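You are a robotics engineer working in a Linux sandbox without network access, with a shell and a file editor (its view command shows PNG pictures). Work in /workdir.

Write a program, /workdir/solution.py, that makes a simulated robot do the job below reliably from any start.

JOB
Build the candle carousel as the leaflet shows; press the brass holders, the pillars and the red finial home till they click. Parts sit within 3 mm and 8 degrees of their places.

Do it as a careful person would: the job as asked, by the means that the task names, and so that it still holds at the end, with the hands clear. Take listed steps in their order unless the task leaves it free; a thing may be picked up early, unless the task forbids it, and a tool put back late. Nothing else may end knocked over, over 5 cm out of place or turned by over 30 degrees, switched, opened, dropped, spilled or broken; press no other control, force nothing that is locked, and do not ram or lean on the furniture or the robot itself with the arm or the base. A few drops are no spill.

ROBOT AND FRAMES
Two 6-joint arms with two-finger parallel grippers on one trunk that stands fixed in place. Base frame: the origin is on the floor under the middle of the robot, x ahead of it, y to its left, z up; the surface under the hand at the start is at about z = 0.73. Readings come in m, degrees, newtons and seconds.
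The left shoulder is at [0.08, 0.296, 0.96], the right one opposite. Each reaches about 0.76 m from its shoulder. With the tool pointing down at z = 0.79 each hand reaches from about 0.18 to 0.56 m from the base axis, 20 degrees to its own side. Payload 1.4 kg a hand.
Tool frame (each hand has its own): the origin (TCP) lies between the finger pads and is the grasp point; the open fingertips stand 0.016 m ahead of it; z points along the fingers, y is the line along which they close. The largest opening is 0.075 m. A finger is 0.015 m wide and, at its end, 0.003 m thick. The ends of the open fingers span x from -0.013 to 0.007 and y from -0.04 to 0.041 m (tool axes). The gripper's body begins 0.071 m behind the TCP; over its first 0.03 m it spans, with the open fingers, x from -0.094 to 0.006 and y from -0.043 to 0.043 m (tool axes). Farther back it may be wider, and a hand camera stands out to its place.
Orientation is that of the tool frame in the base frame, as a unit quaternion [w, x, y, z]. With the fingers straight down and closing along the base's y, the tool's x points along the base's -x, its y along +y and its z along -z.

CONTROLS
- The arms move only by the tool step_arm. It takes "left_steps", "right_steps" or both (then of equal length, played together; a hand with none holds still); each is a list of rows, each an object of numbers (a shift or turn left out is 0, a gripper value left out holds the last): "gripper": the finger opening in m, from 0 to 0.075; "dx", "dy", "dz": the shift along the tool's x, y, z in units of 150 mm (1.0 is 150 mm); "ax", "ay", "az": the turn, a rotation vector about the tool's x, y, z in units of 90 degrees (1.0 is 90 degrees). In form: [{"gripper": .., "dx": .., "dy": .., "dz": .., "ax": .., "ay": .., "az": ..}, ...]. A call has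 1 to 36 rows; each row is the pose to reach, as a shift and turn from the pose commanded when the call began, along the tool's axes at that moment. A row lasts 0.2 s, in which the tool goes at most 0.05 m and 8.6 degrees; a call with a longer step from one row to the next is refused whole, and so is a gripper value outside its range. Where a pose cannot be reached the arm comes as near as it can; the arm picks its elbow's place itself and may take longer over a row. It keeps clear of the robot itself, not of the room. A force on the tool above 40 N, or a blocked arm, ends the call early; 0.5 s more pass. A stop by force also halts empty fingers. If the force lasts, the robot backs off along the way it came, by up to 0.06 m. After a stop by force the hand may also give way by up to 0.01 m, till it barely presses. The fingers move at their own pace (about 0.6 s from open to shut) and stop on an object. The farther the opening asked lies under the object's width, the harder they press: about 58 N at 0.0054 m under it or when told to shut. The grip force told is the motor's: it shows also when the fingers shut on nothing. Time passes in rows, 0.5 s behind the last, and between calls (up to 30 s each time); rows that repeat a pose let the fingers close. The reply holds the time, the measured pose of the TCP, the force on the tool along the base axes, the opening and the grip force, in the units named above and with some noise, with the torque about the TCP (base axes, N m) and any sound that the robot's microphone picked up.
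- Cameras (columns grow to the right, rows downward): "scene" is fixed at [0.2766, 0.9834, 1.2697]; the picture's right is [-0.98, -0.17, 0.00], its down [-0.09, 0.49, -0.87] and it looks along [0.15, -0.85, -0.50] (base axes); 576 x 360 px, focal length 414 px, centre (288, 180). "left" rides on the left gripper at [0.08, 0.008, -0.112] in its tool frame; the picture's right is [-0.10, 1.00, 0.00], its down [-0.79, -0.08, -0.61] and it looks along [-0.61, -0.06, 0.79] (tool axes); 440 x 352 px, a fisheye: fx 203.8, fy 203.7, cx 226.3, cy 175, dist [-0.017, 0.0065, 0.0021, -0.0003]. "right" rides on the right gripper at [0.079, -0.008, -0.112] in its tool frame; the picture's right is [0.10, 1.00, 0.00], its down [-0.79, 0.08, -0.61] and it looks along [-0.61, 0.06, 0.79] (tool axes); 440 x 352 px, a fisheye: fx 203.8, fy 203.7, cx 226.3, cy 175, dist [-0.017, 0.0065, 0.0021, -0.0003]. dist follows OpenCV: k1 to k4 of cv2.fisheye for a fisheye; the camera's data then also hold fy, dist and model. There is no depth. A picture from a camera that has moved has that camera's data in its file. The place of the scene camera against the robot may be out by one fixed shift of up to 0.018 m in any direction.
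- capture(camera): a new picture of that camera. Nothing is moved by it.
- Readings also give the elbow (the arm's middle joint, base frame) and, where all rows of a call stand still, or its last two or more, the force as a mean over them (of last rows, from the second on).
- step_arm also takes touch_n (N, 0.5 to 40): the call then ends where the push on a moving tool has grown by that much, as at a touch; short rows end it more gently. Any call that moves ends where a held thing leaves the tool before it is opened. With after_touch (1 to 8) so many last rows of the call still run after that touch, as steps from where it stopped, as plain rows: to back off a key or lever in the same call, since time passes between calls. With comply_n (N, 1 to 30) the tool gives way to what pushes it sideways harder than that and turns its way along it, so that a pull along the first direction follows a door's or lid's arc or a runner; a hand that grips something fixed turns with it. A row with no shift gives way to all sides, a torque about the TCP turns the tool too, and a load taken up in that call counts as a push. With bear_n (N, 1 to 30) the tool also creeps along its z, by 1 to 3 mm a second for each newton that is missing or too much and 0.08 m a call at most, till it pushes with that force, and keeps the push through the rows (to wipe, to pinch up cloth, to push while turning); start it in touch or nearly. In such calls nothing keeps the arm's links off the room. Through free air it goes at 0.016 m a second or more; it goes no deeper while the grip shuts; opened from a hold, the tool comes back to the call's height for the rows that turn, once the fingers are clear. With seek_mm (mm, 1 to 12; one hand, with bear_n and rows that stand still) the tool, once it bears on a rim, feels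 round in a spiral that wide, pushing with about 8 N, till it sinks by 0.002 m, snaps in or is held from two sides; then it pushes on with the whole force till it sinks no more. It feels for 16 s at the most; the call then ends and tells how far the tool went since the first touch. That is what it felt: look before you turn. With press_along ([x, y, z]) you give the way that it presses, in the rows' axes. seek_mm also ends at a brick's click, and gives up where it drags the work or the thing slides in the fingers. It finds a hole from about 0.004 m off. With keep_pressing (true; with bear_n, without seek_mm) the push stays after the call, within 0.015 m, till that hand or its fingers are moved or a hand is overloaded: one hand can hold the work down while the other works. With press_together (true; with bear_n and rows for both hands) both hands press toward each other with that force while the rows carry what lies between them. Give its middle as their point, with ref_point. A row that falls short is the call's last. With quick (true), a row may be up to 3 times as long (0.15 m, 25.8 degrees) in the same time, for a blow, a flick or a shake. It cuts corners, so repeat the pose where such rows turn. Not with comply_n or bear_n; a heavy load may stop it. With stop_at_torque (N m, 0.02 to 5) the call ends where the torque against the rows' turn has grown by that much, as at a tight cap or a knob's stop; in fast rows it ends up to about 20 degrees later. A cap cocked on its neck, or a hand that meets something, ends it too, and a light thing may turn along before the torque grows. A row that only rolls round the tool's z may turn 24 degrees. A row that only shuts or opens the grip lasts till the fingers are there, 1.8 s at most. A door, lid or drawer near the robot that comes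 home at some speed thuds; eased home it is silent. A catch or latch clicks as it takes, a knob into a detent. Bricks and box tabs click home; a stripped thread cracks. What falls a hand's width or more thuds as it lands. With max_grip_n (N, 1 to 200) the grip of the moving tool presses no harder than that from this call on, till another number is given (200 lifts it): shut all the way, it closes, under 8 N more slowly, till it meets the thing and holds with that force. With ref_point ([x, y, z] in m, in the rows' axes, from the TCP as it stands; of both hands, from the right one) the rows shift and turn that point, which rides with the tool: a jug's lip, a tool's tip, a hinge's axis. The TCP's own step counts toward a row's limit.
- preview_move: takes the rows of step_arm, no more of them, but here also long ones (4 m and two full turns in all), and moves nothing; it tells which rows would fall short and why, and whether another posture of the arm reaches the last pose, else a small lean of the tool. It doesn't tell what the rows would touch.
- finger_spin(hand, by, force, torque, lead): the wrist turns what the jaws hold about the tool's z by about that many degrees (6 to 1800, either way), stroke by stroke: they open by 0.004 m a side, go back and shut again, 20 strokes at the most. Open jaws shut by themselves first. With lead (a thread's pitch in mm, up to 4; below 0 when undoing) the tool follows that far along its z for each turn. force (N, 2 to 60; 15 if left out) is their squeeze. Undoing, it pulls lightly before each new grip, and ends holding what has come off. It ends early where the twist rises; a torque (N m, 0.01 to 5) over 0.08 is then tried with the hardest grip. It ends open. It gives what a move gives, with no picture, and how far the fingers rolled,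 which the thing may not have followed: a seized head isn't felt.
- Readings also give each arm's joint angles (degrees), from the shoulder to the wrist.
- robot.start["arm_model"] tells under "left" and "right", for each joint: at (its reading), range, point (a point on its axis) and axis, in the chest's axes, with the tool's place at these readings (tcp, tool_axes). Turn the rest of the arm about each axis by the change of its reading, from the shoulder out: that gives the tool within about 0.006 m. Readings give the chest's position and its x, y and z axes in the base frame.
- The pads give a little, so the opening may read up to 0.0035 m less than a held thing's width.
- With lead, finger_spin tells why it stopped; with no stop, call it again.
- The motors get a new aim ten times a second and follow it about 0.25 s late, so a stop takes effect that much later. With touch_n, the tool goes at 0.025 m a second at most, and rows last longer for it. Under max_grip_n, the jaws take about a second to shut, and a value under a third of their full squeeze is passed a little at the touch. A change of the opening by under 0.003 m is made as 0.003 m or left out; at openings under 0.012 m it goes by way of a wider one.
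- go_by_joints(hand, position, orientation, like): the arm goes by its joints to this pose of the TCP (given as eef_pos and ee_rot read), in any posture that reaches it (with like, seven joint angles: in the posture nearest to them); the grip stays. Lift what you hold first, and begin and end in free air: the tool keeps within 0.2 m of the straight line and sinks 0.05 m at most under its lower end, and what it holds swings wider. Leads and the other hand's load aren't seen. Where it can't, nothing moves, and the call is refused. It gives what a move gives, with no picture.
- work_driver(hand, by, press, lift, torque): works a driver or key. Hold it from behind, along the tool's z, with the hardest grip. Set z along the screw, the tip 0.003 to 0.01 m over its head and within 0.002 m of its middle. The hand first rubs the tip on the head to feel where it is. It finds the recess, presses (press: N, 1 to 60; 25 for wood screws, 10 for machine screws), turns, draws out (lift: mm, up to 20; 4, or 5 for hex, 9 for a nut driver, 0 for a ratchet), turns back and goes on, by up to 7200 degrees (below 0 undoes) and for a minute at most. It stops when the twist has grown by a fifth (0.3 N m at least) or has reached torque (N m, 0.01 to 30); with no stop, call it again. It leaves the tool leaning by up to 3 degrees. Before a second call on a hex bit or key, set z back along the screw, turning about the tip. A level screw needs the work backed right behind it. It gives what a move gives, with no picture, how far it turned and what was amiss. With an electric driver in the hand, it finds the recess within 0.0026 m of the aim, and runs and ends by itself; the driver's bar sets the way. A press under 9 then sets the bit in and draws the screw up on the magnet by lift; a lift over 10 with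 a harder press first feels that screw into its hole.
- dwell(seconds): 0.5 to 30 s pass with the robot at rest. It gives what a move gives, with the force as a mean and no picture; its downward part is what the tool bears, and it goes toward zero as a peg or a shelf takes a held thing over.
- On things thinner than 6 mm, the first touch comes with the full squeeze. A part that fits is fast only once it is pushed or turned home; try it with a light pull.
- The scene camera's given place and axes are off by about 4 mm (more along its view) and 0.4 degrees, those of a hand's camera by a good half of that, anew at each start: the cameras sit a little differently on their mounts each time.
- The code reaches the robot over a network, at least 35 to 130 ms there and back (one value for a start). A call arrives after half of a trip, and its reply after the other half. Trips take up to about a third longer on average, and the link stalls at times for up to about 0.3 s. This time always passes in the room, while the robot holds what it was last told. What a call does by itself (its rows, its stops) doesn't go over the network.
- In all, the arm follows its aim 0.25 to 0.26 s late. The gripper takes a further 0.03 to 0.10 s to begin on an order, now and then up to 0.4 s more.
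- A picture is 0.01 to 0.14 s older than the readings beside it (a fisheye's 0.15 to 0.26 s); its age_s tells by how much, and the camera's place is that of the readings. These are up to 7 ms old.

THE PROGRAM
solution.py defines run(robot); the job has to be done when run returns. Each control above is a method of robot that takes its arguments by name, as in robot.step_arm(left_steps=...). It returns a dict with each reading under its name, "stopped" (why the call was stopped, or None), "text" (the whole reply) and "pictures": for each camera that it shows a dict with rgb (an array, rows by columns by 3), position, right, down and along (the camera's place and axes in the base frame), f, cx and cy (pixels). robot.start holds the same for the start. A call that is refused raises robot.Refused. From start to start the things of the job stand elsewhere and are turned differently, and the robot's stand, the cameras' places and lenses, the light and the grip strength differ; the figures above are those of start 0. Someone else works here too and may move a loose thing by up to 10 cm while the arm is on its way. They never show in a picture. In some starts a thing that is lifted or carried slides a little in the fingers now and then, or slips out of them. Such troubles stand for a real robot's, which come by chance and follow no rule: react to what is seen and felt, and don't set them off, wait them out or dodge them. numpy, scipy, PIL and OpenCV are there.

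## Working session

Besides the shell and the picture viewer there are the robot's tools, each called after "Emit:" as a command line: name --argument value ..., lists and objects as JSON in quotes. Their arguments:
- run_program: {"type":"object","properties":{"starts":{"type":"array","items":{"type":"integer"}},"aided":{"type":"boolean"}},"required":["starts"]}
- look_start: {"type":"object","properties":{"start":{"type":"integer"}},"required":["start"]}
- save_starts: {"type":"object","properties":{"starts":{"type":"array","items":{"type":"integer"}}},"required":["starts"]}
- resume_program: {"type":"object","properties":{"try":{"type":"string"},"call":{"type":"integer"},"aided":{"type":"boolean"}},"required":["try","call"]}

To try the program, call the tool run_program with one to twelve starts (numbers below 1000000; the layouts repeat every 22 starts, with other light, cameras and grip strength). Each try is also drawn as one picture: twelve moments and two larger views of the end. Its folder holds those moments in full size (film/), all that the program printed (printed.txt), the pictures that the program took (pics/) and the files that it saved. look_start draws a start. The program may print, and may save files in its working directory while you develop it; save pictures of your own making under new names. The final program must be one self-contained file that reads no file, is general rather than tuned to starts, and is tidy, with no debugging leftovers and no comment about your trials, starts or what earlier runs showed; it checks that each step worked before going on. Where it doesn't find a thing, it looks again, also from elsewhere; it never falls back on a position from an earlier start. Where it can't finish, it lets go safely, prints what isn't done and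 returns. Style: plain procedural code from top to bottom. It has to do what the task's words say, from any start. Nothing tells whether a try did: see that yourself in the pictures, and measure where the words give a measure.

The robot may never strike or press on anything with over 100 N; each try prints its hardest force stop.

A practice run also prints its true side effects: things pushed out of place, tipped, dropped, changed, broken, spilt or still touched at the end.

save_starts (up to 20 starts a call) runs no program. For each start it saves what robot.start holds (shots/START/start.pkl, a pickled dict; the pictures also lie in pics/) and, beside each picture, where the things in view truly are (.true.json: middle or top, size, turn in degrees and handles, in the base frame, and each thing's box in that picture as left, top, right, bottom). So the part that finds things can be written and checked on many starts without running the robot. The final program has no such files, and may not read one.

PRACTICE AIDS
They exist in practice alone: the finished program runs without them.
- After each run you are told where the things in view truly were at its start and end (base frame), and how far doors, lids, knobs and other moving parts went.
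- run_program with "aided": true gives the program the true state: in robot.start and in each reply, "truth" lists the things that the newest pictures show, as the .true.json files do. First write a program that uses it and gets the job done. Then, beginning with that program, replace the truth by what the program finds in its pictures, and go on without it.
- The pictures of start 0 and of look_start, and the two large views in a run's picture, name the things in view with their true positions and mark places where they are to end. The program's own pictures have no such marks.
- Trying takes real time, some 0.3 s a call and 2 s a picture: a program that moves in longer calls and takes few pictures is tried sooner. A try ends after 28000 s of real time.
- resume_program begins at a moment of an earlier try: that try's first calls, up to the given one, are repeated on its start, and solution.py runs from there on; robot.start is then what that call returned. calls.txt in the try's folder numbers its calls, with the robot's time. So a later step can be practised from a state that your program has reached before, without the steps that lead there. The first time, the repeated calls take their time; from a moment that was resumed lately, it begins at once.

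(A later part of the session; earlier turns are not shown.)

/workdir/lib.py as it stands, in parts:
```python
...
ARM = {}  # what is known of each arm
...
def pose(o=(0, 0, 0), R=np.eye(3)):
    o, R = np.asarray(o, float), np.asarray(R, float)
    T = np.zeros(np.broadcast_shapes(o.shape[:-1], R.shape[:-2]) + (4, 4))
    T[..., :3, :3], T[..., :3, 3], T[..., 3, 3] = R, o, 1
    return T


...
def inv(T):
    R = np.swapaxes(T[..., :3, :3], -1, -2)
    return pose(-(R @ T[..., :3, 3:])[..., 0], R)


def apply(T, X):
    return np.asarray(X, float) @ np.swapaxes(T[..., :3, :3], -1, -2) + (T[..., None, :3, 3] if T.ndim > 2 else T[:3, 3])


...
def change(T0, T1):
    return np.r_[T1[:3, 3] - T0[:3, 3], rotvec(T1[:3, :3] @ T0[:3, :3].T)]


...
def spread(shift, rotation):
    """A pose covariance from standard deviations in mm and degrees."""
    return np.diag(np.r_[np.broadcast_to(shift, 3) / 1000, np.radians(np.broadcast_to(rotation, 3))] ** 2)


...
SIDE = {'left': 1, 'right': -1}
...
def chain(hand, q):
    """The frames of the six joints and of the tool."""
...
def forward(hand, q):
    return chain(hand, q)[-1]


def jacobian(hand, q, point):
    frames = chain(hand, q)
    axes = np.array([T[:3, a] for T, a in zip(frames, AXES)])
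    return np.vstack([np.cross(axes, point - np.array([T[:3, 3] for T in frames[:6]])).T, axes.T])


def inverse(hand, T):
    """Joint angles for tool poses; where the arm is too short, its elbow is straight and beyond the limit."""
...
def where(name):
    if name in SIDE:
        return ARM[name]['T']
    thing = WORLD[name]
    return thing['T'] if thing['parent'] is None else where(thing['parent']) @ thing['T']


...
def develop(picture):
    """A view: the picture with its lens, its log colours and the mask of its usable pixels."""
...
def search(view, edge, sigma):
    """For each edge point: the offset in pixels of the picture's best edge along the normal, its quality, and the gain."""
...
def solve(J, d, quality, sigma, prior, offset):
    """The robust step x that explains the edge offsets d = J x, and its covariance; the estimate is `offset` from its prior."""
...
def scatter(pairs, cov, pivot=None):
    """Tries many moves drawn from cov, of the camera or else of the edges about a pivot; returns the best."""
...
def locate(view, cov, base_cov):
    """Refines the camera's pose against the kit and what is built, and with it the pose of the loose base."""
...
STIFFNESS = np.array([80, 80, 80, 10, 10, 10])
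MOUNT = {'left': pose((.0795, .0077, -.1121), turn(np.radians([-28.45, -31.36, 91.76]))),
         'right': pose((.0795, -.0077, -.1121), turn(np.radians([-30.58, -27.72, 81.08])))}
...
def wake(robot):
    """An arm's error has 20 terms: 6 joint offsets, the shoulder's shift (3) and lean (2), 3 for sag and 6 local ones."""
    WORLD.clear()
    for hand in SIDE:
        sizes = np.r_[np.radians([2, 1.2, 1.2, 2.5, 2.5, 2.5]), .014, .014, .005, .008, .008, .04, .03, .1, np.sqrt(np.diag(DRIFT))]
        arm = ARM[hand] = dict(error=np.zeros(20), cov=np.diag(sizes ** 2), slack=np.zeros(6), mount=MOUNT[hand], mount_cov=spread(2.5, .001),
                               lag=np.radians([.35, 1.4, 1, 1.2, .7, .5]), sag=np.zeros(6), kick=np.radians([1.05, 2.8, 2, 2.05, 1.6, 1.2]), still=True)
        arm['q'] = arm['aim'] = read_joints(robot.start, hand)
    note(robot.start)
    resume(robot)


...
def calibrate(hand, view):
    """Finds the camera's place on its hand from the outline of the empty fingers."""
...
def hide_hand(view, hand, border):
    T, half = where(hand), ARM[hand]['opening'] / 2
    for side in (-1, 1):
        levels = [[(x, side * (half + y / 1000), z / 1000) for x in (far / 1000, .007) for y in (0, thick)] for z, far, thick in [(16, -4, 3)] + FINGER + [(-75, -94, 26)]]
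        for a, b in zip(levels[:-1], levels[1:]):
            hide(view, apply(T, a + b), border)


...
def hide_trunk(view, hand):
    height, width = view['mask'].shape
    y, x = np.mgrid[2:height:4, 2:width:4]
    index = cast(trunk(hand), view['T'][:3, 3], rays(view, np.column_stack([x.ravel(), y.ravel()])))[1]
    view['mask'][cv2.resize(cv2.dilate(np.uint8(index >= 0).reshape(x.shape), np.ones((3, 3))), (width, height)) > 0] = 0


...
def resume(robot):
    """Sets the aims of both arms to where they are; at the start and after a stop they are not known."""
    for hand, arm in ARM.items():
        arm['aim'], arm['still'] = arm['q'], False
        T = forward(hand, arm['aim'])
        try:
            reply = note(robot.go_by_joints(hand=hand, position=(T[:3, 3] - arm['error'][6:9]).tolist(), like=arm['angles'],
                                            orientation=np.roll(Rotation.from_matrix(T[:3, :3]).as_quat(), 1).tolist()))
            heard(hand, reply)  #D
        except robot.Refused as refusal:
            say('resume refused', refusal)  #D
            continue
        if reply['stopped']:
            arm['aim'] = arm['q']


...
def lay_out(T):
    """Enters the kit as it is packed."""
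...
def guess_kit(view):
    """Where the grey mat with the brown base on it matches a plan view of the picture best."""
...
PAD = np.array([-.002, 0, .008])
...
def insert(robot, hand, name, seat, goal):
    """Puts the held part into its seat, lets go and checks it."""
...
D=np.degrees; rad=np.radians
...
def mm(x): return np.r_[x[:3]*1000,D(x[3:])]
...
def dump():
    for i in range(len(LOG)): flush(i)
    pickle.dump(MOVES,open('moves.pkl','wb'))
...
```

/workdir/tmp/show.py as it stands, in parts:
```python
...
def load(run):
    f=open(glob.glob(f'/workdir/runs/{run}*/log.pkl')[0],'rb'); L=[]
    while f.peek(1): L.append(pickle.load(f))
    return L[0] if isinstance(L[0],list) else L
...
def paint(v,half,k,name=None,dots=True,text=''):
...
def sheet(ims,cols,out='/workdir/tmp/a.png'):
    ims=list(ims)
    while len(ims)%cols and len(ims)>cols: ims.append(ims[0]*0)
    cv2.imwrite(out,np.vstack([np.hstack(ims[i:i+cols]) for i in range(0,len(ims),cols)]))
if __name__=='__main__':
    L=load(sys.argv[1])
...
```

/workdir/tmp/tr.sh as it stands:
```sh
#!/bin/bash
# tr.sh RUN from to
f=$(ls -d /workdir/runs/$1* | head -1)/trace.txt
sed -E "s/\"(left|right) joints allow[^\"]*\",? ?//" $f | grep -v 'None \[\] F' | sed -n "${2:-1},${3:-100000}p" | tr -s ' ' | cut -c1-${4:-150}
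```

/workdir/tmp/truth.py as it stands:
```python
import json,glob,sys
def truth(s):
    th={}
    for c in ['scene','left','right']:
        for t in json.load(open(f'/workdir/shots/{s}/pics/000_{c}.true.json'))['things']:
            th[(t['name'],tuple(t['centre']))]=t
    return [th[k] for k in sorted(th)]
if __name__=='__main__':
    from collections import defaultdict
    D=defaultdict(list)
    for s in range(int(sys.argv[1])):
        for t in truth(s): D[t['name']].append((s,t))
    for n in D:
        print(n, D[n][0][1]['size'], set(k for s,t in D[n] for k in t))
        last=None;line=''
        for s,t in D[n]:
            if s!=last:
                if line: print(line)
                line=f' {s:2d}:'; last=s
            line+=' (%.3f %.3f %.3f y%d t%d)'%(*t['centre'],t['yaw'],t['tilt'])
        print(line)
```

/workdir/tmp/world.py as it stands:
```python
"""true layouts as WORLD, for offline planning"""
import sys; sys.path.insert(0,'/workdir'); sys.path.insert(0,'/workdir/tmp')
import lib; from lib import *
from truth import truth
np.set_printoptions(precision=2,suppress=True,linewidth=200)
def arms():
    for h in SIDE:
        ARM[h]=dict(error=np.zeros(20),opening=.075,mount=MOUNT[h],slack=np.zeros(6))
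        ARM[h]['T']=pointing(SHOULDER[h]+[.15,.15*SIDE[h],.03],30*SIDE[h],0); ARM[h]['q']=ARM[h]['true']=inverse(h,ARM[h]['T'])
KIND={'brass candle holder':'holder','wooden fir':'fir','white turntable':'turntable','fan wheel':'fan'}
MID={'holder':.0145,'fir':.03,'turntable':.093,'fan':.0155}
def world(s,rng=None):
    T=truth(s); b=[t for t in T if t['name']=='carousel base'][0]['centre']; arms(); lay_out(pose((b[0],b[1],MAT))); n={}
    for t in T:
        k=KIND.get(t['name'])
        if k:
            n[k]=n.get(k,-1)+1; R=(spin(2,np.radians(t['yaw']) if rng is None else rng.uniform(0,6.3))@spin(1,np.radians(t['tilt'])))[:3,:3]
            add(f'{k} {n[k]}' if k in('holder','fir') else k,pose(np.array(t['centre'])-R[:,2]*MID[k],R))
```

```bash
cd /workdir && echo == 26; tmp/tr.sh 026_start26 | grep -v 'vigour\|examine\|look \|aimed\|measure' | cut -c1-125 | head -100
```

```text
== 26
 57/4 == call 42 holder
 57/4 HOLDER holder 2 [61. 61. 12.] cost 0.2
 57/4 plan holder 2 [-176. 374. 0.] t0 h85 cost 0.2 left lean 0/0 at [-0. -0. 27.]
 82/6 at holder 2 share 0.67 cover 0.27 [ 0.7 -0.5 0.1 -1.2 -1.5 -0. ] miss [ 0.57 0.56 -0.18]
 89/7 held holder 2 opening 20.2 share 0.85 moved [-1.2 -0.3 0.8 0.6 -2.2 0. ] lean -5/1 at [-1. 0. 29.]
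 89/7 carry holder 2 cost 0.2 to seat
 121/11 pushed 4 N reads [-0.6 -0.8 7.9] F [-0. -1. 8.]
 127/13 pushed 8 N reads [-0.2 -1.1 5.4] F [ 0. -1. 11.]
 145/17 pushed 4 N reads [-2.1 -1. 7.6] F [-2. 1. 6.]
 158/21 pushed 4 N reads [-2.3 0. 6.7] F [-2. -0. 7.]
 173/25 pushed 4 N reads [-0.9 -0.2 6.4] F [-1. -1. 6.]
 185/29 pushed 4 N reads [-0.5 -2.2 4.7] F [-3. 0. 5.]
 190/31 pushed 9 N reads [-0. -2.9 2.2] F [-0. -1. 10.]
 194/31 pushed 15 N reads [-0.1 -1.9 -0.8] F [-1. -1. 17.]
 197/31 !! left None ['heard: snap'] F [-1.5 0.3 21.9]
 197/31 pushed 21 N reads [-0.6 -1.3 -5.3] F [-2. 0. 22.]
 202/33 SEATED? holder 2 click True share 0.69 off [ 1.6 -1.3 0.5] tilt [ 0.9 -0.4]
 202/33 == call 140 holder
 202/33 HOLDER holder 1 [ 61. -61. 12.] cost 0.4
 202/33 plan holder 1 [-160. 305. 3.] t42 h177 cost 0.4 left lean -7/-0 at [-0. -0. 27.]
 229/35 at holder 1 share 0.72 cover 0.63 [ 0.4 -0.3 -0.3 -0.7 -0.6 -0.6] miss [-0.5 0.13 -1.42]
 241/36 held holder 1 opening 20.5 share 0.72 moved [ -4.6 -0.1 1.2 -0.9 -11.3 -2.5] lean -18/-1 at [-2. -1. 29.]
 241/36 carry holder 1 cost 0.7 to seat
 276/40 pushed 4 N reads [0.5 0.2 6.8] F [-1. 0. 7.]
 282/42 pushed 8 N reads [-0.6 1.5 4.5] F [-3. 0. 11.]
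 297/46 pushed 4 N reads [1.6 2. 5. ] F [-1. 0. 6.]
 303/48 pushed 8 N reads [1. 3.1 2.9] F [-2. 0. 9.]
 308/50 pushed 9 N reads [0.7 3.8 1.7] F [-2. 0. 11.]
 312/50 pushed 15 N reads [ 0.4 3.2 -0.9] F [ 0. 1. 17.]
 315/50 !! left None ['heard: snap'] F [ 1.1 -0.8 23.5]
 315/50 pushed 21 N reads [-2. 2.7 -7.2] F [ 1. -1. 24.]
 320/52 SEATED? holder 1 click True share 0.62 off [0.6 0.3 1. ] tilt [0.6 0.5]
 320/52 == call 211 holder
 320/52 HOLDER holder 0 [-61. -61. 12.] cost 3.0
 320/52 plan holder 0 [-85. 426. 5.] t106 h87 cost 3.0 left lean 91/-0 at [-3. 1. 21.]
 352/54 at holder 0 share 0.68 cover 0.56 [-0. 0.2 -0.3 -0.6 0.1 0. ] miss [-0.94 1.88 -5.52]
 359/55 held holder 0 opening 20.2 share 0.73 moved [-0.9 0. 0.4 -0.1 -5.7 -0. ] lean 87/1 at [-3. 1. 22.]
 359/55 carry holder 0 cost 2.2 to rest
 386/56 laid holder 0 [-158. 93. 4.] t43 h-77
 386/57 == call 238 holder
 386/57 HOLDER holder 0 [-61. -61. 12.] cost 0.3
 386/57 plan holder 0 [-158. 97. 3.] t42 h-77 cost 0.3 right lean 0/-0 at [ 0. 0. 27.]
 413/59 at holder 0 share 0.75 cover 0.05 [-0.1 -0.5 0.3 0.3 0.4 0.3] miss [ 0.95 0.55 -4.04]
 422/60 held holder 0 opening 20.2 share 0.75 moved [-3.5 0.3 -0.1 -0.6 -6.1 0.1] lean -6/-1 at [-0. 0. 27.]
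 422/60 carry holder 0 cost 0.2 to seat
 429/60 preview [ 5. -6. 145. -0. 29. 34.] 21 left hand would fall short: row 21 (row 21: the arm would meet the other arm; s
 429/60 preview [ 5. -6. 145. -0. 29. 34.] 21 left hand would fall short: row 21 (row 21: the arm would meet the other arm; s
 429/60 preview [ 5. -6. 145. -0. 29. 34.] 21 left hand would fall short: row 21 (row 21: the arm would meet the other arm; s
 429/60 no way for left [0.38 0.22 0.87] leeway 20 gaps [35.37 44.97]
 447/64 !! right None ['right hand out of reach, approached as far as the arm can: row 5 (row 5: the arm would meet the other
 449/64 pushed 4 N reads [ 0.5 1.2 11.8] F [-0. -0. -0.]
 458/68 !! right None ['right hand out of reach, approached as far as the arm can: row 1 (row 1: the arm would meet the other
 460/68 pushed 4 N reads [ 0.8 1.5 12.1] F [0. 2. 0.]
 474/72 !! right None ['right hand out of reach, approached as far as the arm can: row 1 (row 1: the arm would meet the other
 475/72 pushed 4 N reads [ 0.3 1.6 16. ] F [ 1. 0. -1.]
 490/76 !! right None ['right hand out of reach, approached as far as the arm can: row 1 (row 1: the arm would meet the other
 491/76 pushed 4 N reads [-0.6 -1.2 10.2] F [ 1. -0. -1.]
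 506/80 !! right None ['right hand out of reach, approached as far as the arm can: row 1 (row 1: the arm would meet the other
 507/80 pushed 4 N reads [ 0.5 1.1 10.7] F [ 1. -1. 1.]
 520/84 !! right None ['right hand out of reach, approached as far as the arm can: row 1 (row 1: the arm would meet the other
 522/84 pushed 4 N reads [-0.3 -0.2 11. ] F [-1. -1. -0.]
 535/88 !! right None ['right hand out of reach, approached as far as the arm can: row 1 (row 1: the arm would meet the other
 537/88 pushed 4 N reads [0.7 0.7 9.5] F [-1. 1. -1.]
 545/92 !! right None ['right hand out of reach, approached as far as the arm can: row 2 (row 2: the arm would meet the other
 553/92 !! right None ['right hand out of reach, approached as far as the arm can: row 2 (row 2: the arm would meet the other
 555/92 pushed 4 N reads [ 0.8 3.5 15.9] F [-0. 1. -0.]
 559/94 carry holder 0 cost 0.4 to seat
 586/98 pushed 4 N reads [-1.6 -0.5 5. ] F [-2. -4. 7.]
 592/100 pushed 8 N reads [-3.1 0.9 0.9] F [-3. -2. 10.]
 598/102 pushed 9 N reads [-3.3 0.8 -0.2] F [-4. -3. 12.]
 602/102 !! right None ['heard: snap'] F [-2.4 -4.2 18. ]
 602/102 pushed 15 N reads [-3.8 0.6 -5.3] F [-2. -4. 18.]
 607/104 SEATED? holder 0 click True share 0.74 off [-0.7 0.6 1.1] tilt [-0.5 1.4]
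 607/104 == call 435 holder
 607/104 HOLDER holder 3 [-61. 61. 12.] cost inf
 607/104 no plan [-212. 200. 6.] t105 h56
 607/104 LOST holder 3 [-212. 200. 6.] t105 h56
 632/106 == call 446 holder
 632/106 HOLDER holder 3 [-61. 61. 12.] cost inf
 632/106 no plan [-208. 199. 6.] t106 h71
 632/106 LOST holder 3 [-208. 199. 6.] t106 h71
 645/108 == call 454 holder
 645/108 HOLDER holder 3 [-61. 61. 12.] cost inf
 645/108 no plan [-213. 200. 6.] t106 h57
```

```bash
cd /workdir && cat > tmp/snaps.py <<'E'
import glob,re,sys
for f in sorted(sum([glob.glob(f'/workdir/runs/{r}*/trace.txt') for r in sys.argv[1:]],[])):
    cur=None; out=[]
    for l in open(f):
        l=re.sub(r' +',' ',l)
        m=re.search(r'held (holder|pillar|finial).*lean (\S+)',l)
        if m: cur=dict(k=m[1],lean=m[2],seq='',land=''); out.append(cur)
        elif 'held' in l: cur=None
        if cur is None: continue
        m=re.search(r'vigour (\S+) (\w)',l)
        if m: cur['land']+=m[2].upper()+m[1][-1]
        m=re.search(r'pushed (\d+) N.*F \[(.*)\]',l)
        if m and int(m[1])>8: cur['seq']+=' %s:%s'%(m[1],','.join('%d'%float(x) for x in m[2].split()))
        if 'snap' in l: cur['seq']+=' *'
    for c in out:
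        if c['land'] or c['seq']: print(f.split('/')[-2][:11],c['k'][:3],c['lean'],c['land'],c['seq'])
E
python tmp/snaps.py 024 026
```

```text
024_start2 hol 19/0   9:-2,0,11 15:1,-1,19 * 21:-3,1,26
024_start2 hol 36/0   9:-5,3,14 15:-4,2,19 * 21:-3,2,24
024_start2 hol -18/-3   9:-2,2,12 15:1,-1,17 * 21:-2,1,26
024_start6 hol -6/1   9:-3,2,11 * 15:-3,2,17
024_start6 hol 18/0   9:-3,1,10 15:-2,2,18 * 21:2,-2,25
024_start6 hol -13/0   9:-1,-1,11 15:-1,0,19 * 21:-2,-1,25
024_start6 hol -13/0   9:-1,1,13 15:-3,3,20 * 21:-3,1,24
024_start6 pil 34/0   * 9:-4,2,12
024_start6 pil 15/0   9:-2,0,11 * 15:-8,-5,19
024_start7 hol -4/-0   9:0,0,12 15:-1,1,18 * 21:-1,0,25
024_start7 hol 11/0   9:-2,1,10 15:-2,0,18 * 21:-3,1,25
026_start23 hol 29/-0 L2L5P2  9:1,-1,13 15:0,0,18 * 21:0,0,26
026_start23 hol 53/0 L5  9:-4,3,12 15:-2,1,17 21:-4,2,26 27:1,-2,30
026_start24 pil 41/-0 L5  9:-1,0,13 * 15:0,0,20
026_start24 pil 22/-0 L8  9:-3,-2,11 15:0,0,18 * 21:-5,-3,23
026_start24 fin 63/-1 L2  9:-2,-2,11 15:-3,-3,18
026_start25 hol 28/-0 L5  9:-1,0,10 15:0,0,17 21:0,1,23 27:0,0,27
026_start26 hol -5/1 L2P8L5L2L2L5  9:0,-1,10 15:-1,-1,17 * 21:-2,0,22
026_start26 hol -18/-1 L8P2L5P2  9:-2,0,11 15:0,1,17 * 21:1,-1,24
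026_start26 hol -6/-1 L8L8L2L5L2L2L8L2L2P5  9:-4,-3,12 * 15:-2,-4,18
026_start28 hol 11/1 L8  9:-1,1,10 15:-2,1,18 * 21:0,0,26
026_start28 hol 34/-2 L8L8L8L5L8 
026_start28 hol 29/-1 L2  9:-2,-1,12 * 15:-4,-2,18
026_start28 hol -4/2 L5L5L2L8P5  9:-2,1,13 15:-1,0,18 21:-2,0,26 27:-1,0,30 32:-1,1,34
026_start28 hol -1/1 L2  9:-3,1,14 * 15:-2,-1,19
026_start28 hol -9/1 L2  9:-1,1,11 15:-1,-1,18 * 21:-2,0,25
026_start28 pil 34/-0 L5  * 9:-2,0,13
026_start28 pil 23/-0 L5  9:-1,-2,12 * 15:-3,-2,19
026_start28 fin 62/-1 L2  * 9:0,0,10
026_start29 pil 29/-0 L2  * 9:-2,-1,12
026_start29 pil 7/0 L8  * 9:-2,-2,13
026_start30 pil 50/-0 L8  * 9:3,1,9
026_start30 pil 35/0 L8  9:0,1,10 * 15:-1,0,21
026_start31 pil 21/-0 L5  9:-2,0,11 * 15:-2,1,20
026_start31 pil 28/0 L5  * 9:-3,1,14
026_start32 pil 35/-0 L2  9:-2,-2,11 15:-1,-1,20 * 21:-4,-3,25 27:-1,-1,32
026_start35 pil 41/-0 L2  9:-2,0,12 * 15:-4,2,21
026_start35 pil 28/0 L5  9:-4,-2,13 * 15:-3,-3,20
026_start41 pil 50/0 L2  * 9:-3,-3,13
026_start41 pil 35/0 L2  * 9:-4,-2,13
026_start41 fin 63/-0 L2  9:-1,-1,11 15:-4,-2,19 * 21:-1,0,0
```

```bash
cd /workdir && tmp/tr.sh 026_start28 | grep -v 'examine' | awk '/HOLDER/{n++} /PILLAR/{exit} n>=2 && n<=5' | grep -v vigour | cut -c1-125 | awk '!/aimed/' | head -90
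```

```text
 148/19 HOLDER holder 0 [ 61. -61. 12.] cost 0.7
 148/19 plan holder 0 [-178. -7. 3.] t42 h-119 cost 0.7 left lean 28/0 at [-1. -1. 27.]
 167/20 plan holder 0 [-184. -17. -1.] t1 h-159 cost 0.7 left lean 28/0 at [ 0. 1. 27.]
 182/22 at holder 0 share 0.37 cover 0.73 [-0.2 -0.1 0.1 0.1 -0.3 0. ] miss [ 0.56 -0.67 -3.12]
 190/23 held holder 0 opening 26.0 share 0.32 moved [ 0.1 0. -2.5 -0.5 5.8 2. ] lean 34/-2 at [ 1. 2. 23.]
 190/23 carry holder 0 cost 1.5 to seat
 202/25 refit 0.32
 202/25 measure 0.70 off [-14.2 8.4 31.1] tilt [-5.8 -1.4] F [ 1. -0. 1.] TT 
 210/27 measure 0.68 off [-1.8 -1.2 15.2] tilt [-0.6 -0.5] F [-5. 2. -0.] TT 
 223/27 pushed 4 N reads [ 1.3 -1.5 8.6] F [-2. 2. 8.]
 224/28 look left fit 0.69 innov [ 0.4 0.8 -0.9 -0. 0. -0.1] base [ 0.7 0.7 -0.4]
 224/29 look right fit 0.68 innov [-0.1 0.3 0.1 -0. 0.1 0. ] base [-0.5 -1. 0.2]
 224/29 measure 0.70 off [ 2.4 -0.7 10. ] tilt [-1.9 -0.6] F [-0. -0. -0.] TT 
 228/31 measure 0.67 off [-1.5 -0.9 15.5] tilt [ 0.6 -0.3] F [-4. 2. 0.] TT 
 241/31 pushed 4 N reads [-0.2 -0.1 8.5] F [-4. 2. 6.]
 242/32 look left fit 0.70 innov [ 0. 0. -0.5 -0.1 -0. -0.1] base [ 0.5 0.9 -0.3]
 242/33 look right fit 0.68 innov [-0. 0.2 -0.2 0.1 0. 0.1] base [-0.7 -0.9 0.2]
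 242/33 measure 0.67 off [ 0.4 -0.5 10.4] tilt [ 0.8 -0.4] F [ 0. -0. 0.] TT 
 246/35 measure 0.70 off [-0.1 -1.2 10.1] tilt [ 1. -0.3] F [ 5. -3. -0.] TT 
 253/35 pushed 4 N reads [ 2.1 -1.3 6.7] F [-4. 2. 6.]
 254/36 look left fit 0.72 innov [ 0.7 0.7 0.8 -0. -0.2 -0.1] base [ 0.5 0.9 -0.1]
 254/37 look right fit 0.66 innov [-0.2 -0.1 0.1 -0. -0. 0. ] base [-0.6 -0.9 0.2]
 254/37 measure 0.66 off [ 3.6 -1.5 9.8] tilt [ 0.6 -0.1] F [-1. 1. 0.] TT 
 258/39 measure 0.68 off [ 2.2 -1.6 9.7] tilt [-0.5 0.2] F [ 6. -3. -1.] TT 
 270/39 pushed 4 N reads [ 2.5 -0.6 6.7] F [-2. 1. 7.]
 271/40 look left fit 0.68 innov [ 0.6 0.5 0.7 0. -0.1 -0.1] base [ 0.6 1. -0.3]
 271/41 look right fit 0.68 innov [ 0. -0.1 0. 0. -0. -0. ] base [-0.5 -1.1 0.2]
 271/41 measure 0.71 off [ 4.6 -0.3 9.3] tilt [-1.9 -0.6] F [-1. -1. -1.] TT 
 273/41 !! left stopped in row 1 (left hand): the held thing left the tool; the commanded pose is now the measured one ['stop
 275/43 refit 0.05
 275/43 measure 0.13 off [ 2.8 1.2 18.4] tilt [ 11.8 -10.4] F [-0. 0. -1.] TT 
 288/43 pushed 4 N reads [ 1.1 -2.9 13.5] F [-3. 2. 8.]
 289/45 refit 0.12
 289/45 measure 0.12 off [ 3.3 -1.4 17.3] tilt [ 13.6 -10.7] F [ 0. 0. -0.] TT 
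 292/45 LOST holder 0 [ 63. -62. 30.] t18 h-38
 310/47 == call 205 holder
 310/47 HOLDER holder 2 [ 61. -61. 12.] cost 0.7
 310/47 plan holder 2 [-184. 102. -0.] t0 h77 cost 0.7 right lean 28/-0 at [-1. -1. 27.]
 325/49 at holder 2 share 0.73 cover 0.45 [ 0.5 0.8 -0.3 0.1 -0.2 -0. ] miss [-1.62 2.05 -3.98]
 333/50 held holder 2 opening 20.7 share 0.76 moved [-1.5 0.2 1.1 -0.1 1.1 -0.2] lean 29/-1 at [-2. -3. 26.]
 333/50 carry holder 2 cost 0.9 to seat
 346/52 look left fit 0.69 innov [ 1.1 1.2 0.4 -0.2 -0.4 0.2] base [ 1. 0.2 -0.2]
 346/52 measure 0.74 off [ 0.7 -3.9 25.3] tilt [1.4 0.4] F [0. 0. 1.] TT 
 349/54 measure 0.61 off [-2.4 1.1 11.4] tilt [0.1 0.8] F [2. 2. 1.] TT 
 361/54 pushed 4 N reads [-1.3 -1.3 4.3] F [-2. -1. 5.]
 362/56 measure 0.69 off [ 0.2 -0.3 6.5] tilt [-3.2 0. ] F [-1. -0. -2.] TT 
 366/56 pushed 9 N reads [-1.5 -1.7 1.6] F [-2. -1. 12.]
 370/56 !! right None ['heard: snap'] F [-3.9 -2.1 18.5]
 370/56 pushed 15 N reads [-3.5 -2.8 -4.5] F [-4. -2. 18.]
 376/57 look right fit 0.77 innov [ 0.1 -0.6 -0.9 0.1 -0.1 -0. ] base [-0.9 -0.5 0.2]
 376/58 look left fit 0.67 innov [-0.5 -0.6 0.3 -0. -0. -0. ] base [ 0.8 0.6 -0.3]
 376/58 SEATED? holder 2 click True share 0.74 off [-0.4 0. 1.1] tilt [-1.8 -1. ]
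 376/58 == call 248 holder
 376/58 HOLDER holder 3 [-61. 61. 12.] cost 0.4
 376/58 plan holder 3 [-89. 273. 3.] t42 h-149 cost 0.4 left lean -7/0 at [-0. 0. 27.]
 391/59 plan holder 3 [-95. 269. 0.] t1 h6 cost 0.2 left lean 0/0 at [ 0. -0. 27.]
 403/61 at holder 3 share 0.64 cover 0.35 [ 0.7 -0.2 -0.2 -0.3 -2.2 0. ] miss [-0.35 1.46 -1.78]
 413/62 held holder 3 opening 19.9 share 0.79 moved [-1.5 -1.5 -0. 3.8 -2.9 0.6] lean -4/2 at [ 6. -0. 24.]
 413/62 carry holder 3 cost 0.7 to seat
 425/64 look right fit 0.64 innov [ 0.3 -1.6 -1.2 0.3 0. -0.1] base [-0.8 -0.7 0.2]
 425/64 measure 0.73 off [-1.7 -0.1 19.7] tilt [1.5 1.2] F [-1. 0. 1.] TT 
 428/66 measure 0.73 off [ 0.9 1. 12.9] tilt [-0. 0.7] F [ 0. -1. 0.] TT 
 442/66 pushed 4 N reads [-3.3 1.7 8.5] F [-1. 0. 9.]
 443/67 look left fit 0.75 innov [ 0.6 0.4 -0.1 -0.1 0.3 0.1] base [ 1. 0.6 -0.1]
 443/68 look right fit 0.64 innov [-0.2 -0. -0.2 -0. -0. 0.1] base [-1.1 -0.7 0.2]
 443/68 measure 0.74 off [-2.3 2.3 9.6] tilt [2.1 1. ] F [ 1. -1. -1.] TT 
 446/70 measure 0.74 off [-1.4 0. 9.5] tilt [0.3 0.3] F [ 2. -1. -0.] TT 
 457/70 pushed 4 N reads [-2.6 0.7 6.6] F [-3. 2. 9.]
 458/71 look left fit 0.74 innov [1.1 0.2 0.6 0. 0.1 0.2] base [ 1. 0.7 -0.2]
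 458/72 look right fit 0.64 innov [ 0. 0. -0. -0.1 -0. -0. ] base [-1.1 -0.7 0.1]
 458/72 measure 0.75 off [-0.9 1. 9.5] tilt [ 1. -0.1] F [-0. -1. 0.] TT 
 461/74 measure 0.73 off [-0.7 0.4 10.2] tilt [-0.1 -0.4] F [ 4. -2. -2.] TT 
 470/74 pushed 4 N reads [ 0.1 -0.3 7.1] F [-2. -0. 8.]
 471/75 look left fit 0.75 innov [ 1. 0.1 0.7 0. -0. 0.2] base [ 1.1 0.6 -0. ]
 471/76 look right fit 0.63 innov [ 0.1 0. -0.1 0. -0. 0. ] base [-1.1 -0.7 0.2]
 471/76 measure 0.70 off [2. 0.4 9.3] tilt [-0.4 -0.3] F [ 1. -0. -1.] TT 
 474/78 measure 0.77 off [-1.2 0.8 13.1] tilt [-0.2 -0.6] F [ 2. -1. -2.] TT 
 484/78 pushed 4 N reads [-1.5 -1.4 5.2] F [-1. 0. 6.]
 485/79 look left fit 0.74 innov [ 0.2 -0.2 0.8 -0. 0.1 0.1] base [ 1.3 0.7 -0.3]
 485/80 look right fit 0.64 innov [-0.1 0.2 -0.2 -0. 0. -0. ] base [-1.3 -0.7 0.1]
 485/80 measure 0.74 off [-0.9 -1.9 6.9] tilt [0.5 0.4] F [-0. -0. -2.] TT 
 489/80 pushed 8 N reads [-2. -2. 3.3] F [-2. -0. 12.]
 491/81 look left fit 0.74 innov [-0.3 -0.2 0.2 0. 0.1 -0.1] base [ 1.3 0.6 -0.1]
 491/82 look right fit 0.64 innov [-0. 0.1 -0.1 -0. -0. 0. ] base [-1.3 -0.6 0.2]
 491/82 measure 0.69 off [-0.9 -2. 5.7] tilt [0.8 0.7] F [-1. 0. -2.] TT 
 494/82 pushed 9 N reads [-2.2 -2. 3.2] F [-2. 1. 13.]
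 498/82 pushed 15 N reads [-2.4 -1.3 -0.7] F [-1. 0. 18.]
 502/82 pushed 21 N reads [-3.3 -1.1 -2.4] F [-2. -0. 26.]
 505/82 pushed 27 N reads [-6.9 1.4 -7.2] F [-1. -0. 30.]
 509/82 pushed 32 N reads [-7.2 1.4 -7.9] F [-1. 1. 34.]
```

```bash
cd /workdir && tmp/tr.sh 026_start28 | awk '/pushed 32/{f=1} /PILLAR/{exit} f' | grep -v 'vigour\|look ' | cut -c1-150 | head -50; cat runs/026_start28/calls.txt | sed -n 300,306p | cut -c1-200; ls runs/026_start28
```

```text
 509/82 pushed 32 N reads [-7.2 1.4 -7.9] F [-1. 1. 34.]
 514/84 SEATED? holder 3 click False share 0.81 off [-0.1 -0.6 1.3] tilt [-1. -1.8]
 514/84 == call 346 holder
 514/84 HOLDER holder 3 [-61. 61. 12.] cost 0.2
 514/84 plan holder 3 [-61. 60. 13.] t2 h-120 cost 0.2 left lean 0/0 at [ 0. -0. 27.]
 525/85 examine holder 3 t2:0.77+0.66
 529/86 at holder 3 share 0.73 cover 0.63 [-0.1 -0.1 0.2 -0.2 -0. -0. ] miss [-0.61 -1.14 -2.54]
 536/87 held holder 3 opening 19.9 share 0.74 moved [ 0.2 -0.5 -0.2 0.9 -0.2 0. ] lean -1/1 at [-0. 0. 28.]
 536/87 carry holder 3 cost 0.2 to seat
 546/89 measure 0.60 off [-3.7 -4.7 14.5] tilt [ 1.4 -0.2] F [ 3. -1. -3.] TT 
 549/91 measure 0.61 off [-2.8 -2. 6.5] tilt [1.2 0.4] F [ 3. -3. -4.] TT 
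 558/91 aimed [-0.1 -0.4] from -0.7
 562/91 pushed 4 N reads [-4.3 -1.6 -0.3] F [-1. -0. 4.]
 563/93 measure 0.67 off [ 0.5 -1.8 1.5] tilt [1.1 0.7] F [ 1. -1. -3.] TT 
 567/93 pushed 9 N reads [-0.8 -2.1 -1.1] F [-3. 1. 14.]
 570/93 !! left None ['heard: snap'] F [-1.5 -1.1 19.1]
 570/93 pushed 15 N reads [-1. -1.3 -3. ] F [-2. -1. 19.]
 575/95 SEATED? holder 3 click True share 0.75 off [-0.1 -0.5 0.4] tilt [ 0.3 -0.4]
 575/95 == call 391 holder
 575/95 HOLDER holder 0 [-61. -61. 12.] cost 1.4
 575/95 plan holder 0 [ 3. -46. 23.] t42 h17 cost 1.4 left lean 42/0 at [-2. 1. 26.]
 589/96 examine holder 0 t42:0.44+0.35 t43:0.50+0.54 t180:0.37+0.54 t107:0.34+0.54 t107:0.40+0.55
 589/96 plan holder 0 [ 15. -45. 23.] t43 h146 cost 0.2 left lean 0/-0 at [ 0. -0. 27.]
 597/97 examine holder 0 t43:0.54+0.52 t106:0.30+0.44 t104:0.35+0.46 t105:0.38+0.50 t104:0.25+0.39
 604/98 at holder 0 share 0.48 cover 0.17 [ 0.3 -0. -0.2 -0.6 0.3 -0.6] miss [ 2.08 -0.28 -2.8 ]
 614/99 held holder 0 opening 20.2 share 0.48 moved [-4.6 0.7 0.1 -1. -9.5 -0. ] lean -9/1 at [ 3. 0. 26.]
 614/99 carry holder 0 cost 0.5 to seat
 620/99 preview [ 16. 16. 104. 29. -18. -21.] 16 right hand would fall short: row 15, 16 (row 15: the arm would meet the other arm; short by 0.007 m a
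 620/99 preview [ 16. 16. 104. 29. -18. -21.] 16 right hand would fall short: row 15, 16 (row 15: the arm would meet the other arm; short by 0.007 m a
 620/99 preview [ 16. 16. 104. 29. -18. -21.] 16 right hand would fall short: row 15, 16 (row 15: the arm would meet the other arm; short by 0.007 m a
 620/99 no way for right [ 0.45 -0.16 0.93] leeway 58 gaps [35.49 29.05]
 627/101 measure 0.74 off [ 0.3 -0.7 19.9] tilt [-2.8 -1.9] F [ 1. -0. 1.] TT 
 630/103 measure 0.63 off [ 1.7 0.1 14.2] tilt [0. 0.6] F [-2. 0. 1.] TT 
 636/103 aimed [-0.3 0.3] from 5.4
 641/103 pushed 4 N reads [-1. -0. 6.1] F [-1. 1. 6.]
 642/105 measure 0.70 off [-1.9 -1.3 6.7] tilt [3. 4.5] F [ 0. 1. -2.] TT 
 646/105 pushed 9 N reads [-3.2 -1.4 2.6] F [-1. 1. 11.]
 650/105 pushed 15 N reads [-2.3 0. 0.4] F [-1. -1. 18.]
 654/105 !! left None ['heard: snap'] F [-1.5 0.1 24.9]
 654/105 pushed 21 N reads [-3. 0.9 -5.3] F [-2. 0. 25.]
 659/107 SEATED? holder 0 click True share 0.72 off [-0.5 0.2 0.4] tilt [0.6 0. ]
 659/107 == call 445 pillar
300 458.3 s step_arm
301 459.4 s dwell
302 459.4 s capture
303 459.6 s capture
304 461.2 s step_arm
305 462.3 s dwell
306 462.4 s capture
calls.txt
film
film.png
log.pkl
moves.pkl
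pics
printed.txt
solution.py
state_1049.pkl
state_1091.pkl
state_1116.pkl
state_1136.pkl
state_1154.pkl
state_1176.pkl
state_205.pkl
state_248.pkl
state_30.pkl
state_346.pkl
state_391.pkl
state_445.pkl
state_483.pkl
state_530.pkl
state_578.pkl
state_617.pkl
state_680.pkl
state_753.pkl
state_803.pkl
state_869.pkl
state_925.pkl
state_95.pkl
state_971.pkl
trace.txt
```

```bash
cd /workdir && cat > tmp/m1.py <<'E'
import sys,pickle,glob; sys.path.insert(0,'/workdir')
from lib import *
for h in SIDE: ARM[h]=dict(error=np.zeros(20))
for run in sys.argv[1:]:
    M=pickle.load(open(f'/workdir/runs/026_start{run}/moves.pkl','rb')); T0=None
    for m in M:
        if 'press' in m['tags'] and m['load']==['holder']:
            h=m['hand']
            if T0 is None: T0=forward(h,m['q0']); print(run,h,'q',D(m['q0']).round(),'lag',D(m['lag']).round(1),'sag',D(m['sag']).round(1))
            x=change(T0,forward(h,m['q1'])); J=jacobian(h,m['q1'],apply(forward(h,m['q1']),PAD))
            tau=STIFFNESS*(m['Q'][-1]-m['sag']-m['q1']); W=np.linalg.solve(J.T,tau)
            print('  ',m['tags'][0],'d',(x[:3]*1000).round(1),'rot(tool)',D(T0[:3,:3].T@x[3:]).round(1),'F',m['F'].round(),'spring',W[:3].round(),W[3:].round(2))
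        else: T0=None
E
python tmp/m1.py 25 23; python tmp/m1.py 28 | sed -n 13,29p
```

```text
25 left q [-12.  57.  66.  21.  -0.  -1.] lag [0.3 1.5 1.2 1.3 0.7 0.8] sag [ 0.1 -0.1  0.1 -0.2 -0.   0.2]
   push d [-1.6  0.1 -7.1] rot(tool) [-0.   0.6 -0.1] F [-1.  0. 10.] spring [  8.  -2. -13.] [ 0.24  1.25 -0.03]
   relax d [-0.1 -0.3 -1.4] rot(tool) [-0.   0.1  0. ] F [-2.  0.  2.] spring [-2.  0.  0.] [-0.1  -0.39  0.  ]
   push d [ -3.7  -0.5 -12.5] rot(tool) [0.  1.1 0. ] F [-0.  0. 17.] spring [  9.  -2. -19.] [ 0.25  1.44 -0.04]
   relax d [-0.3 -1.6 -3.5] rot(tool) [0.  0.  0.1] F [-0.  1.  5.] spring [-1.  0. -0.] [-0.07 -0.14 -0.02]
   push d [ -6.1  -0.  -20.4] rot(tool) [0.1 1.7 0. ] F [-0.  1. 23.] spring [ 11.  -2. -24.] [ 0.4   1.89 -0.  ]
   relax d [ 0.7  0.8 -6.7] rot(tool) [-0.1  0.  -0. ] F [-3.  1.  3.] spring [-4.  0. -1.] [-0.18 -1.13  0.04]
   push d [ -8.4   1.5 -29.3] rot(tool) [ 0.1  2.6 -0.1] F [ 0.  0. 27.] spring [  6.  -1. -30.] [ 0.11  0.78 -0.04]
   relax d [ 0.7  0.6 -7.9] rot(tool) [ 0.   0.1 -0.1] F [-3.  0.  6.] spring [-0. -0. -3.] [-0.05 -0.35  0.01]
23 left q [-16.  65.  49.  48.  13.  30.] lag [0.4 1.5 0.7 1.2 0.8 0.8] sag [-0.  -0.   0.  -0.1  0.1  0. ]
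   push d [-1.7  0.6 -3. ] rot(tool) [ 0.   0.5 -0. ] F [ 1. -1. 13.] spring [ 20.  -5. -12.] [ 1.23  4.92 -0.69]
   relax d [-0.3 -0.7 -0.4] rot(tool) [0.1 0.  0.1] F [-1. -0.  3.] spring [-12.   3.   0.] [-0.76 -2.88  0.43]
   push d [-2.5  0.8 -5.5] rot(tool) [ 0.3  0.8 -0.1] F [ 0. -0. 18.] spring [ 10.  -2. -20.] [ 0.52  2.33 -0.31]
   relax d [ 0.1 -0.3 -1.3] rot(tool) [ 0.2  0.1 -0. ] F [1. 0. 2.] spring [-10.   2.   0.] [-0.58 -2.4   0.35]
   push d [ -5.6   1.5 -12.1] rot(tool) [ 0.8  1.8 -0.4] F [ 0. -0. 26.] spring [ -1.   0. -26.] [-0.25 -0.22  0.05]
   relax d [ 0.1 -0.4 -5.2] rot(tool) [ 0.4  0.4 -0.1] F [ 4. -2.  3.] spring [-9.  2. -0.] [-0.47 -2.1   0.31]
23 left q [-36.  68.  47.  38. -33. -49.] lag [0.4 1.6 0.8 1.4 0.8 0.8] sag [-0.  -0.2  0.1 -0.3  0.1  0. ]
   push d [-2.2 -0.  -5.8] rot(tool) [-0.2  0.3  0.4] F [-4.  3. 12.] spring [ 16. -13. -13.] [2.59 3.63 2.25]
   relax d [-0.5 -0.7 -1.7] rot(tool) [-0.  -0.2  0.2] F [ 2. -4.  1.] spring [-4.  3.  1.] [-0.62 -0.67 -0.5 ]
   push d [-3.7  1.6 -9. ] rot(tool) [-0.8  0.3  0.9] F [-2.  1. 17.] spring [ 16. -13. -20.] [2.48 3.4  2.17]
   relax d [ 0.   0.5 -2.8] rot(tool) [-0.2 -0.8 -0.1] F [ 5. -4.  3.] spring [ 15. -13.   2.] [2.46 4.17 2.39]
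   push d [ -6.7   3.6 -16.9] rot(tool) [-1.8 -0.1  1.6] F [-4.  2. 26.] spring [ -1.   2. -26.] [-0.4  -0.61 -0.38]
   relax d [ 0.2 -0.  -4.4] rot(tool) [-0.7 -1.6  0.4] F [-2.  1.  3.] spring [-4.  3. -0.] [-0.62 -0.78 -0.56]
   push d [ -7.8   4.2 -23.5] rot(tool) [-2.7 -1.   2.3] F [ 1. -2. 30.] spring [  8.  -6. -31.] [1.2  2.05 1.31]
   relax d [-0.5 -1.9 -6.8] rot(tool) [-1.1 -3.1  0.5] F [0. 0. 4.] spring [ 18. -15.  -0.] [2.86 4.66 3.04]
28 left q [-35.  38.  99.  40.  -6.  78.] lag [0.4 1.8 1.  1.3 1.2 0.7] sag [-0.  -0.4 -0.  -0.1 -0.1  0.1]
   push d [-1.5 -0.6 -2.4] rot(tool) [ 0.3 -0.2  0.1] F [-2.  1. 13.] spring [  7.  -5. -16.] [1.48 1.55 0.57]
   relax d [-0.1 -0.1 -0.3] rot(tool) [0.  0.2 0.1] F [ 0. -0.  0.] spring [-3.  2.  2.] [-0.68 -0.67 -0.25]
   push d [-1.9 -0.7 -6.5] rot(tool) [0.6 0.4 0.4] F [-1.  0. 18.] spring [  6.  -3. -21.] [0.96 1.23 0.44]
   relax d [-0.2 -0.5 -3.4] rot(tool) [0.1 0.8 0.4] F [-1. -0.  1.] spring [-3.  2.  1.] [-0.64 -0.54 -0.22]
   push d [-2.7 -0.9 -8.2] rot(tool) [1.1 0.8 0.7] F [-2. -0. 26.] spring [  3.  -1. -28.] [0.53 0.42 0.22]
   relax d [-0.3 -1.  -3.8] rot(tool) [0.5 1.2 0.7] F [-1. -1.  2.] spring [-2.  2.  1.] [-0.58 -0.49 -0.21]
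   push d [ -5.9   1.  -13.1] rot(tool) [2.3 1.3 1. ] F [-1. -0. 30.] spring [  3.  -2. -33.] [0.53 0.54 0.26]
   relax d [-0.  -0.9 -4.1] rot(tool) [0.8 1.7 0.9] F [-1. -1.  3.] spring [-3.  2. -1.] [-0.59 -0.69 -0.26]
   push d [ -6.1   0.6 -14. ] rot(tool) [2.7 1.7 1.3] F [-1.  1. 34.] spring [  2.  -1. -39.] [0.41 0.47 0.24]
   relax d [-0.  -1.4 -4.5] rot(tool) [1.2 2.2 1.2] F [-0. -1.  3.] spring [-3.  2. -1.] [-0.59 -0.67 -0.27]
28 left q [-31.  38. 100.  43.   0.  82.] lag [0.4 1.9 0.9 1.4 1.1 0.7] sag [-0.  -0.6 -0.1  0.1 -0.2  0.1]
   push d [-1.2 -0.4 -2.6] rot(tool) [ 0.4 -0.2  0. ] F [-3.  1. 14.] spring [  7.  -4. -16.] [1.37 1.67 0.34]
   relax d [ 0.2 -0.3 -0.1] rot(tool) [0. 0. 0.] F [ 0. -0.  0.] spring [-3.  2.  2.] [-0.59 -0.74 -0.15]
   push d [-1.6 -0.6 -4.5] rot(tool) [ 0.6 -0.   0.2] F [-2. -1. 19.] spring [  7.  -4. -22.] [1.16 1.51 0.31]
   relax d [-0.2 -0.8 -1.7] rot(tool) [0.2 0.4 0.3] F [-0. -1.  1.] spring [-3.  2.  2.] [-0.64 -0.66 -0.14]
28 left q [-46.  51.  75.  55.  -4.  87.] lag [0.4 1.9 1.  1.4 1.2 0.7] sag [-0.  -0.4 -0.  -0.1 -0.1 -0.1]
```

```bash
cd /workdir && cat runs/026_start22/pics/016_right.json | tr -d ' \n'; echo; cat > tmp/k1.py <<'E'
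"""replay find_kit views of a run"""
import json,re
from show import *
import world as W
def view_of(png):
    j=json.load(open(png[:-3]+'json')); h='left' if 'left' in png else 'right'
    pic=dict(j,rgb=cv2.imread(png)[...,::-1]); v=develop(pic)
    Tc=pose(j['position'],np.array([j['right'],j['down'],j['along']]).T); T=Tc@inv(MOUNT[h])
    a=ARM[h]; a['T']=T; a['q']=a['true']=inverse(h,T); a['mount']=MOUNT[h]; a['mount_cov']=spread(2.5,.001)
    calibrate(h,v); v['T']=T@a['mount']; v['hand']=h; hide_hand(v,h,2); hide_trunk(v,h); return v
if __name__=='__main__':
    ims=[]
    for run in sys.argv[1:]:
        s=int(run.split('start')[1])%22; W.world(s); true=where('kit')
        for png in [p for p in sorted(glob.glob(f'/workdir/runs/{run}/pics/*t.png')) if '000_' not in p][:7]:
            W.arms(); v=view_of(png); exp=v['T']; g=guess_kit(v); lay_out(g); f=[]
            for _ in range(2): locate(v,spread((12,12,7),2.5),spread(.01,.01)); f.append(v['fit'])
            print(png[-13:],'guess',mm(change(true,g)).round(),'fit',np.round(f,2),'cam',mm(change(exp,true@inv(g)@v['T'])).round(1))
            ims.append(paint(v,0,1.2,text=png[-13:]))
    sheet(ims,3)
E
cd tmp && OMP_NUM_THREADS=1 python k1.py 026_start22
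```

```text
{"position":[0.2089,-0.1615,1.1047],"right":[-0.3419,0.9397,-0.0116],"down":[0.6087,0.2308,0.7591],"along":[0.716,0.2525,-0.6508],"f":203.8,"cx":226.3,"cy":175.0,"fy":203.7,"dist":[-0.017,0.0065,0.0021,-0.0003],"model":"fisheye","age_s":0.175}
/007_left.png guess [ 265. -325.    0.    0.    0.    0.] fit [0.15 0.15] cam [-277.8  320.9   -5.1   -3.     8.6   -0.1]
/011_left.png guess [-10.  10.   0.   0.   0. -10.] fit [0.58 0.57] cam [-2.7 -0.7  2.3 -2.7  1.2  0.9]
016_right.png guess [ 360. -250.    0.    0.    0.   10.] fit [0.12 0.12] cam [-357.7  355.     3.4    2.7   -6.8  -10.5]
021_right.png guess [ -45. -520.    0.    0.    0.   10.] fit [0.08 0.09] cam [ 41.2 529.3  -0.6   0.6   0.3  -5.9]
027_right.png guess [ -50. -520.    0.    0.    0.    0.] fit [0.18 0.18] cam [ 37.6 520.4   3.1   5.2   1.8  -1.9]
028_right.png guess [ -50. -520.    0.    0.    0.    0.] fit [0.14 0.15] cam [ 56.8 513.   -6.4   5.4   3.5   2.1]
029_right.png guess [ -50. -520.    0.    0.    0.    0.] fit [0.18 0.16] cam [ 38.9 529.2   5.3   3.8   2.   -2.2]
```

```bash
cd /workdir && python tmp/show.py 026_start35 4 45 3.5 69n:fir_1 69:fir_1 72n:fir_1 68:fir_1 && cp tmp/a.png tmp/b.png && python tmp/show.py 026_start31 4 70 2.2 26n:turntable 26:turntable 27n:turntable 27:turntable && python -c "
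import cv2,numpy as np
a,b=cv2.imread('tmp/a.png'),cv2.imread('tmp/b.png'); w=min(a.shape[1],b.shape[1]); cv2.imwrite('tmp/a.png',np.vstack([b[:,:w],a[:,:w]]))"; tmp/tr.sh 026_start35 | grep -B3 -m1 'LOST fir 1'
```

```text
 530/69 hole at 18
 530/69 FIR fir 1 [16. 27. 27.] cost 1.2
 530/69 plan fir 1 [ -98. -275. -0.] t0 h-164 cost 1.2 right lean 42/0 at [-2. -1. 26.]
 545/70 LOST fir 1 [ -98. -275. -0.] t0 h-164
```

View /workdir/tmp/a.png

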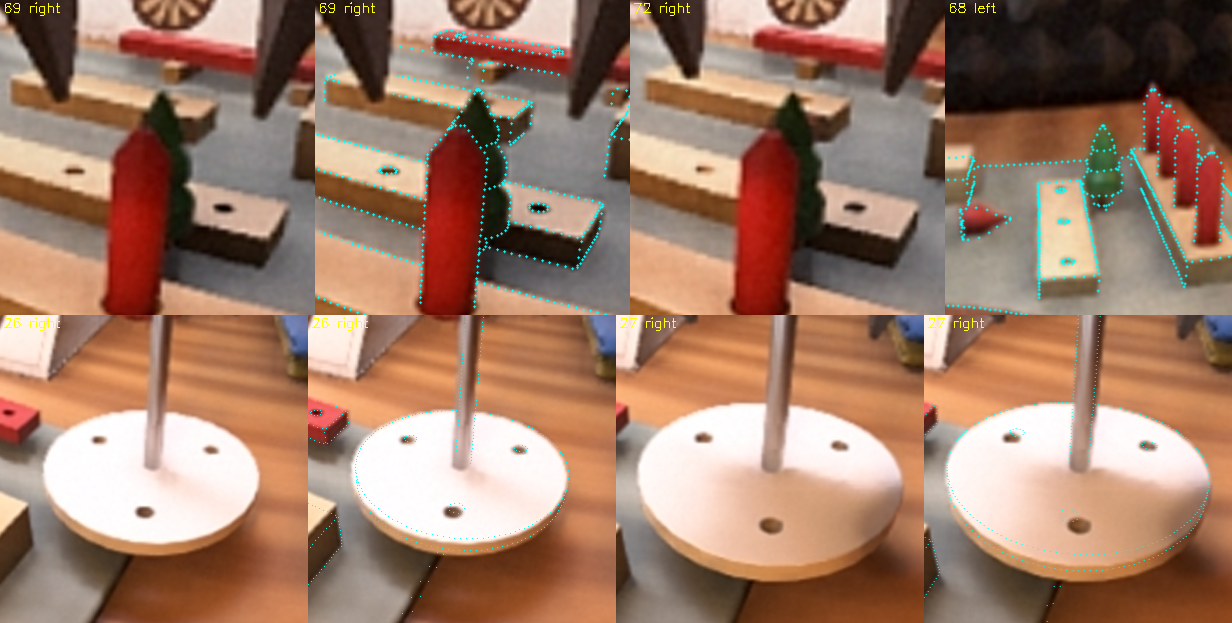

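```bash
cd /workdir && cat > tmp/m2.py <<'E'
import sys,pickle,glob; sys.path.insert(0,'/workdir')
from lib import *
for h in SIDE: ARM[h]=dict(error=np.zeros(20))
def grav(h,q):
    F=chain(h,q); t=np.zeros(6)
    for m,p,n in ((1.4,(F[1][:3,3]+F[2][:3,3])/2,2),(1.0,(F[2][:3,3]+F[3][:3,3])/2,3),(.45,F[4][:3,3],4),(1.0,apply(F[6],(-.035,0,-.11)),6)):
        t[:n]+=m*9.81*jacobian(h,q,p)[2,:n]
    return t
R=[]
for f in sorted(glob.glob('/workdir/runs/026*/moves.pkl')):
    for m in pickle.load(open(f,'rb')):
        if m['tags'][0]=='drive' and not m['stopped'] and len(m['Q'])>2 and 'let_go' not in m['tags']:
            R.append(dict(m,run=f.split('/')[-2],g=grav(m['hand'],m['q1'])))
pickle.dump(R,open('/workdir/tmp/drives.pkl','wb'))
import matplotlib; matplotlib.use('Agg'); import matplotlib.pyplot as plt
fig,ax=plt.subplots(2,6,figsize=(15,7))
S=[m for m in R if m['run']=='026_start28' and m['hand']=='left']
for j in range(6):
    d=np.array([D(m['q1']-m['q0'])[j] for m in S]); e=np.array([D(m['Q'][-1]-m['q1'])[j] for m in S]); g=np.array([m['g'][j] for m in S]); go=np.array([m['tags'][1]=='go' for m in S])
    v=np.array([D(m['Q'][-1]-m['Q'][-2])[j] for m in S])
    ax[0,j].scatter(np.arcsinh(d),e,c=go,s=10,cmap='cool'); ax[0,j].grid(); ax[1,j].scatter(g if j else np.arcsinh(v*10),e,c=np.abs(d)>1.5,s=10,cmap='cool'); ax[1,j].grid()
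plt.tight_layout(); plt.savefig('/workdir/tmp/a.png',dpi=85)
E
python tmp/m2.py
```

```text
Traceback (most recent call last):
  File "/workdir/tmp/m2.py", line 15, in <module>
    import matplotlib; matplotlib.use('Agg'); import matplotlib.pyplot as plt
    ^^^^^^^^^^^^^^^^^
ModuleNotFoundError: No module named 'matplotlib'
```

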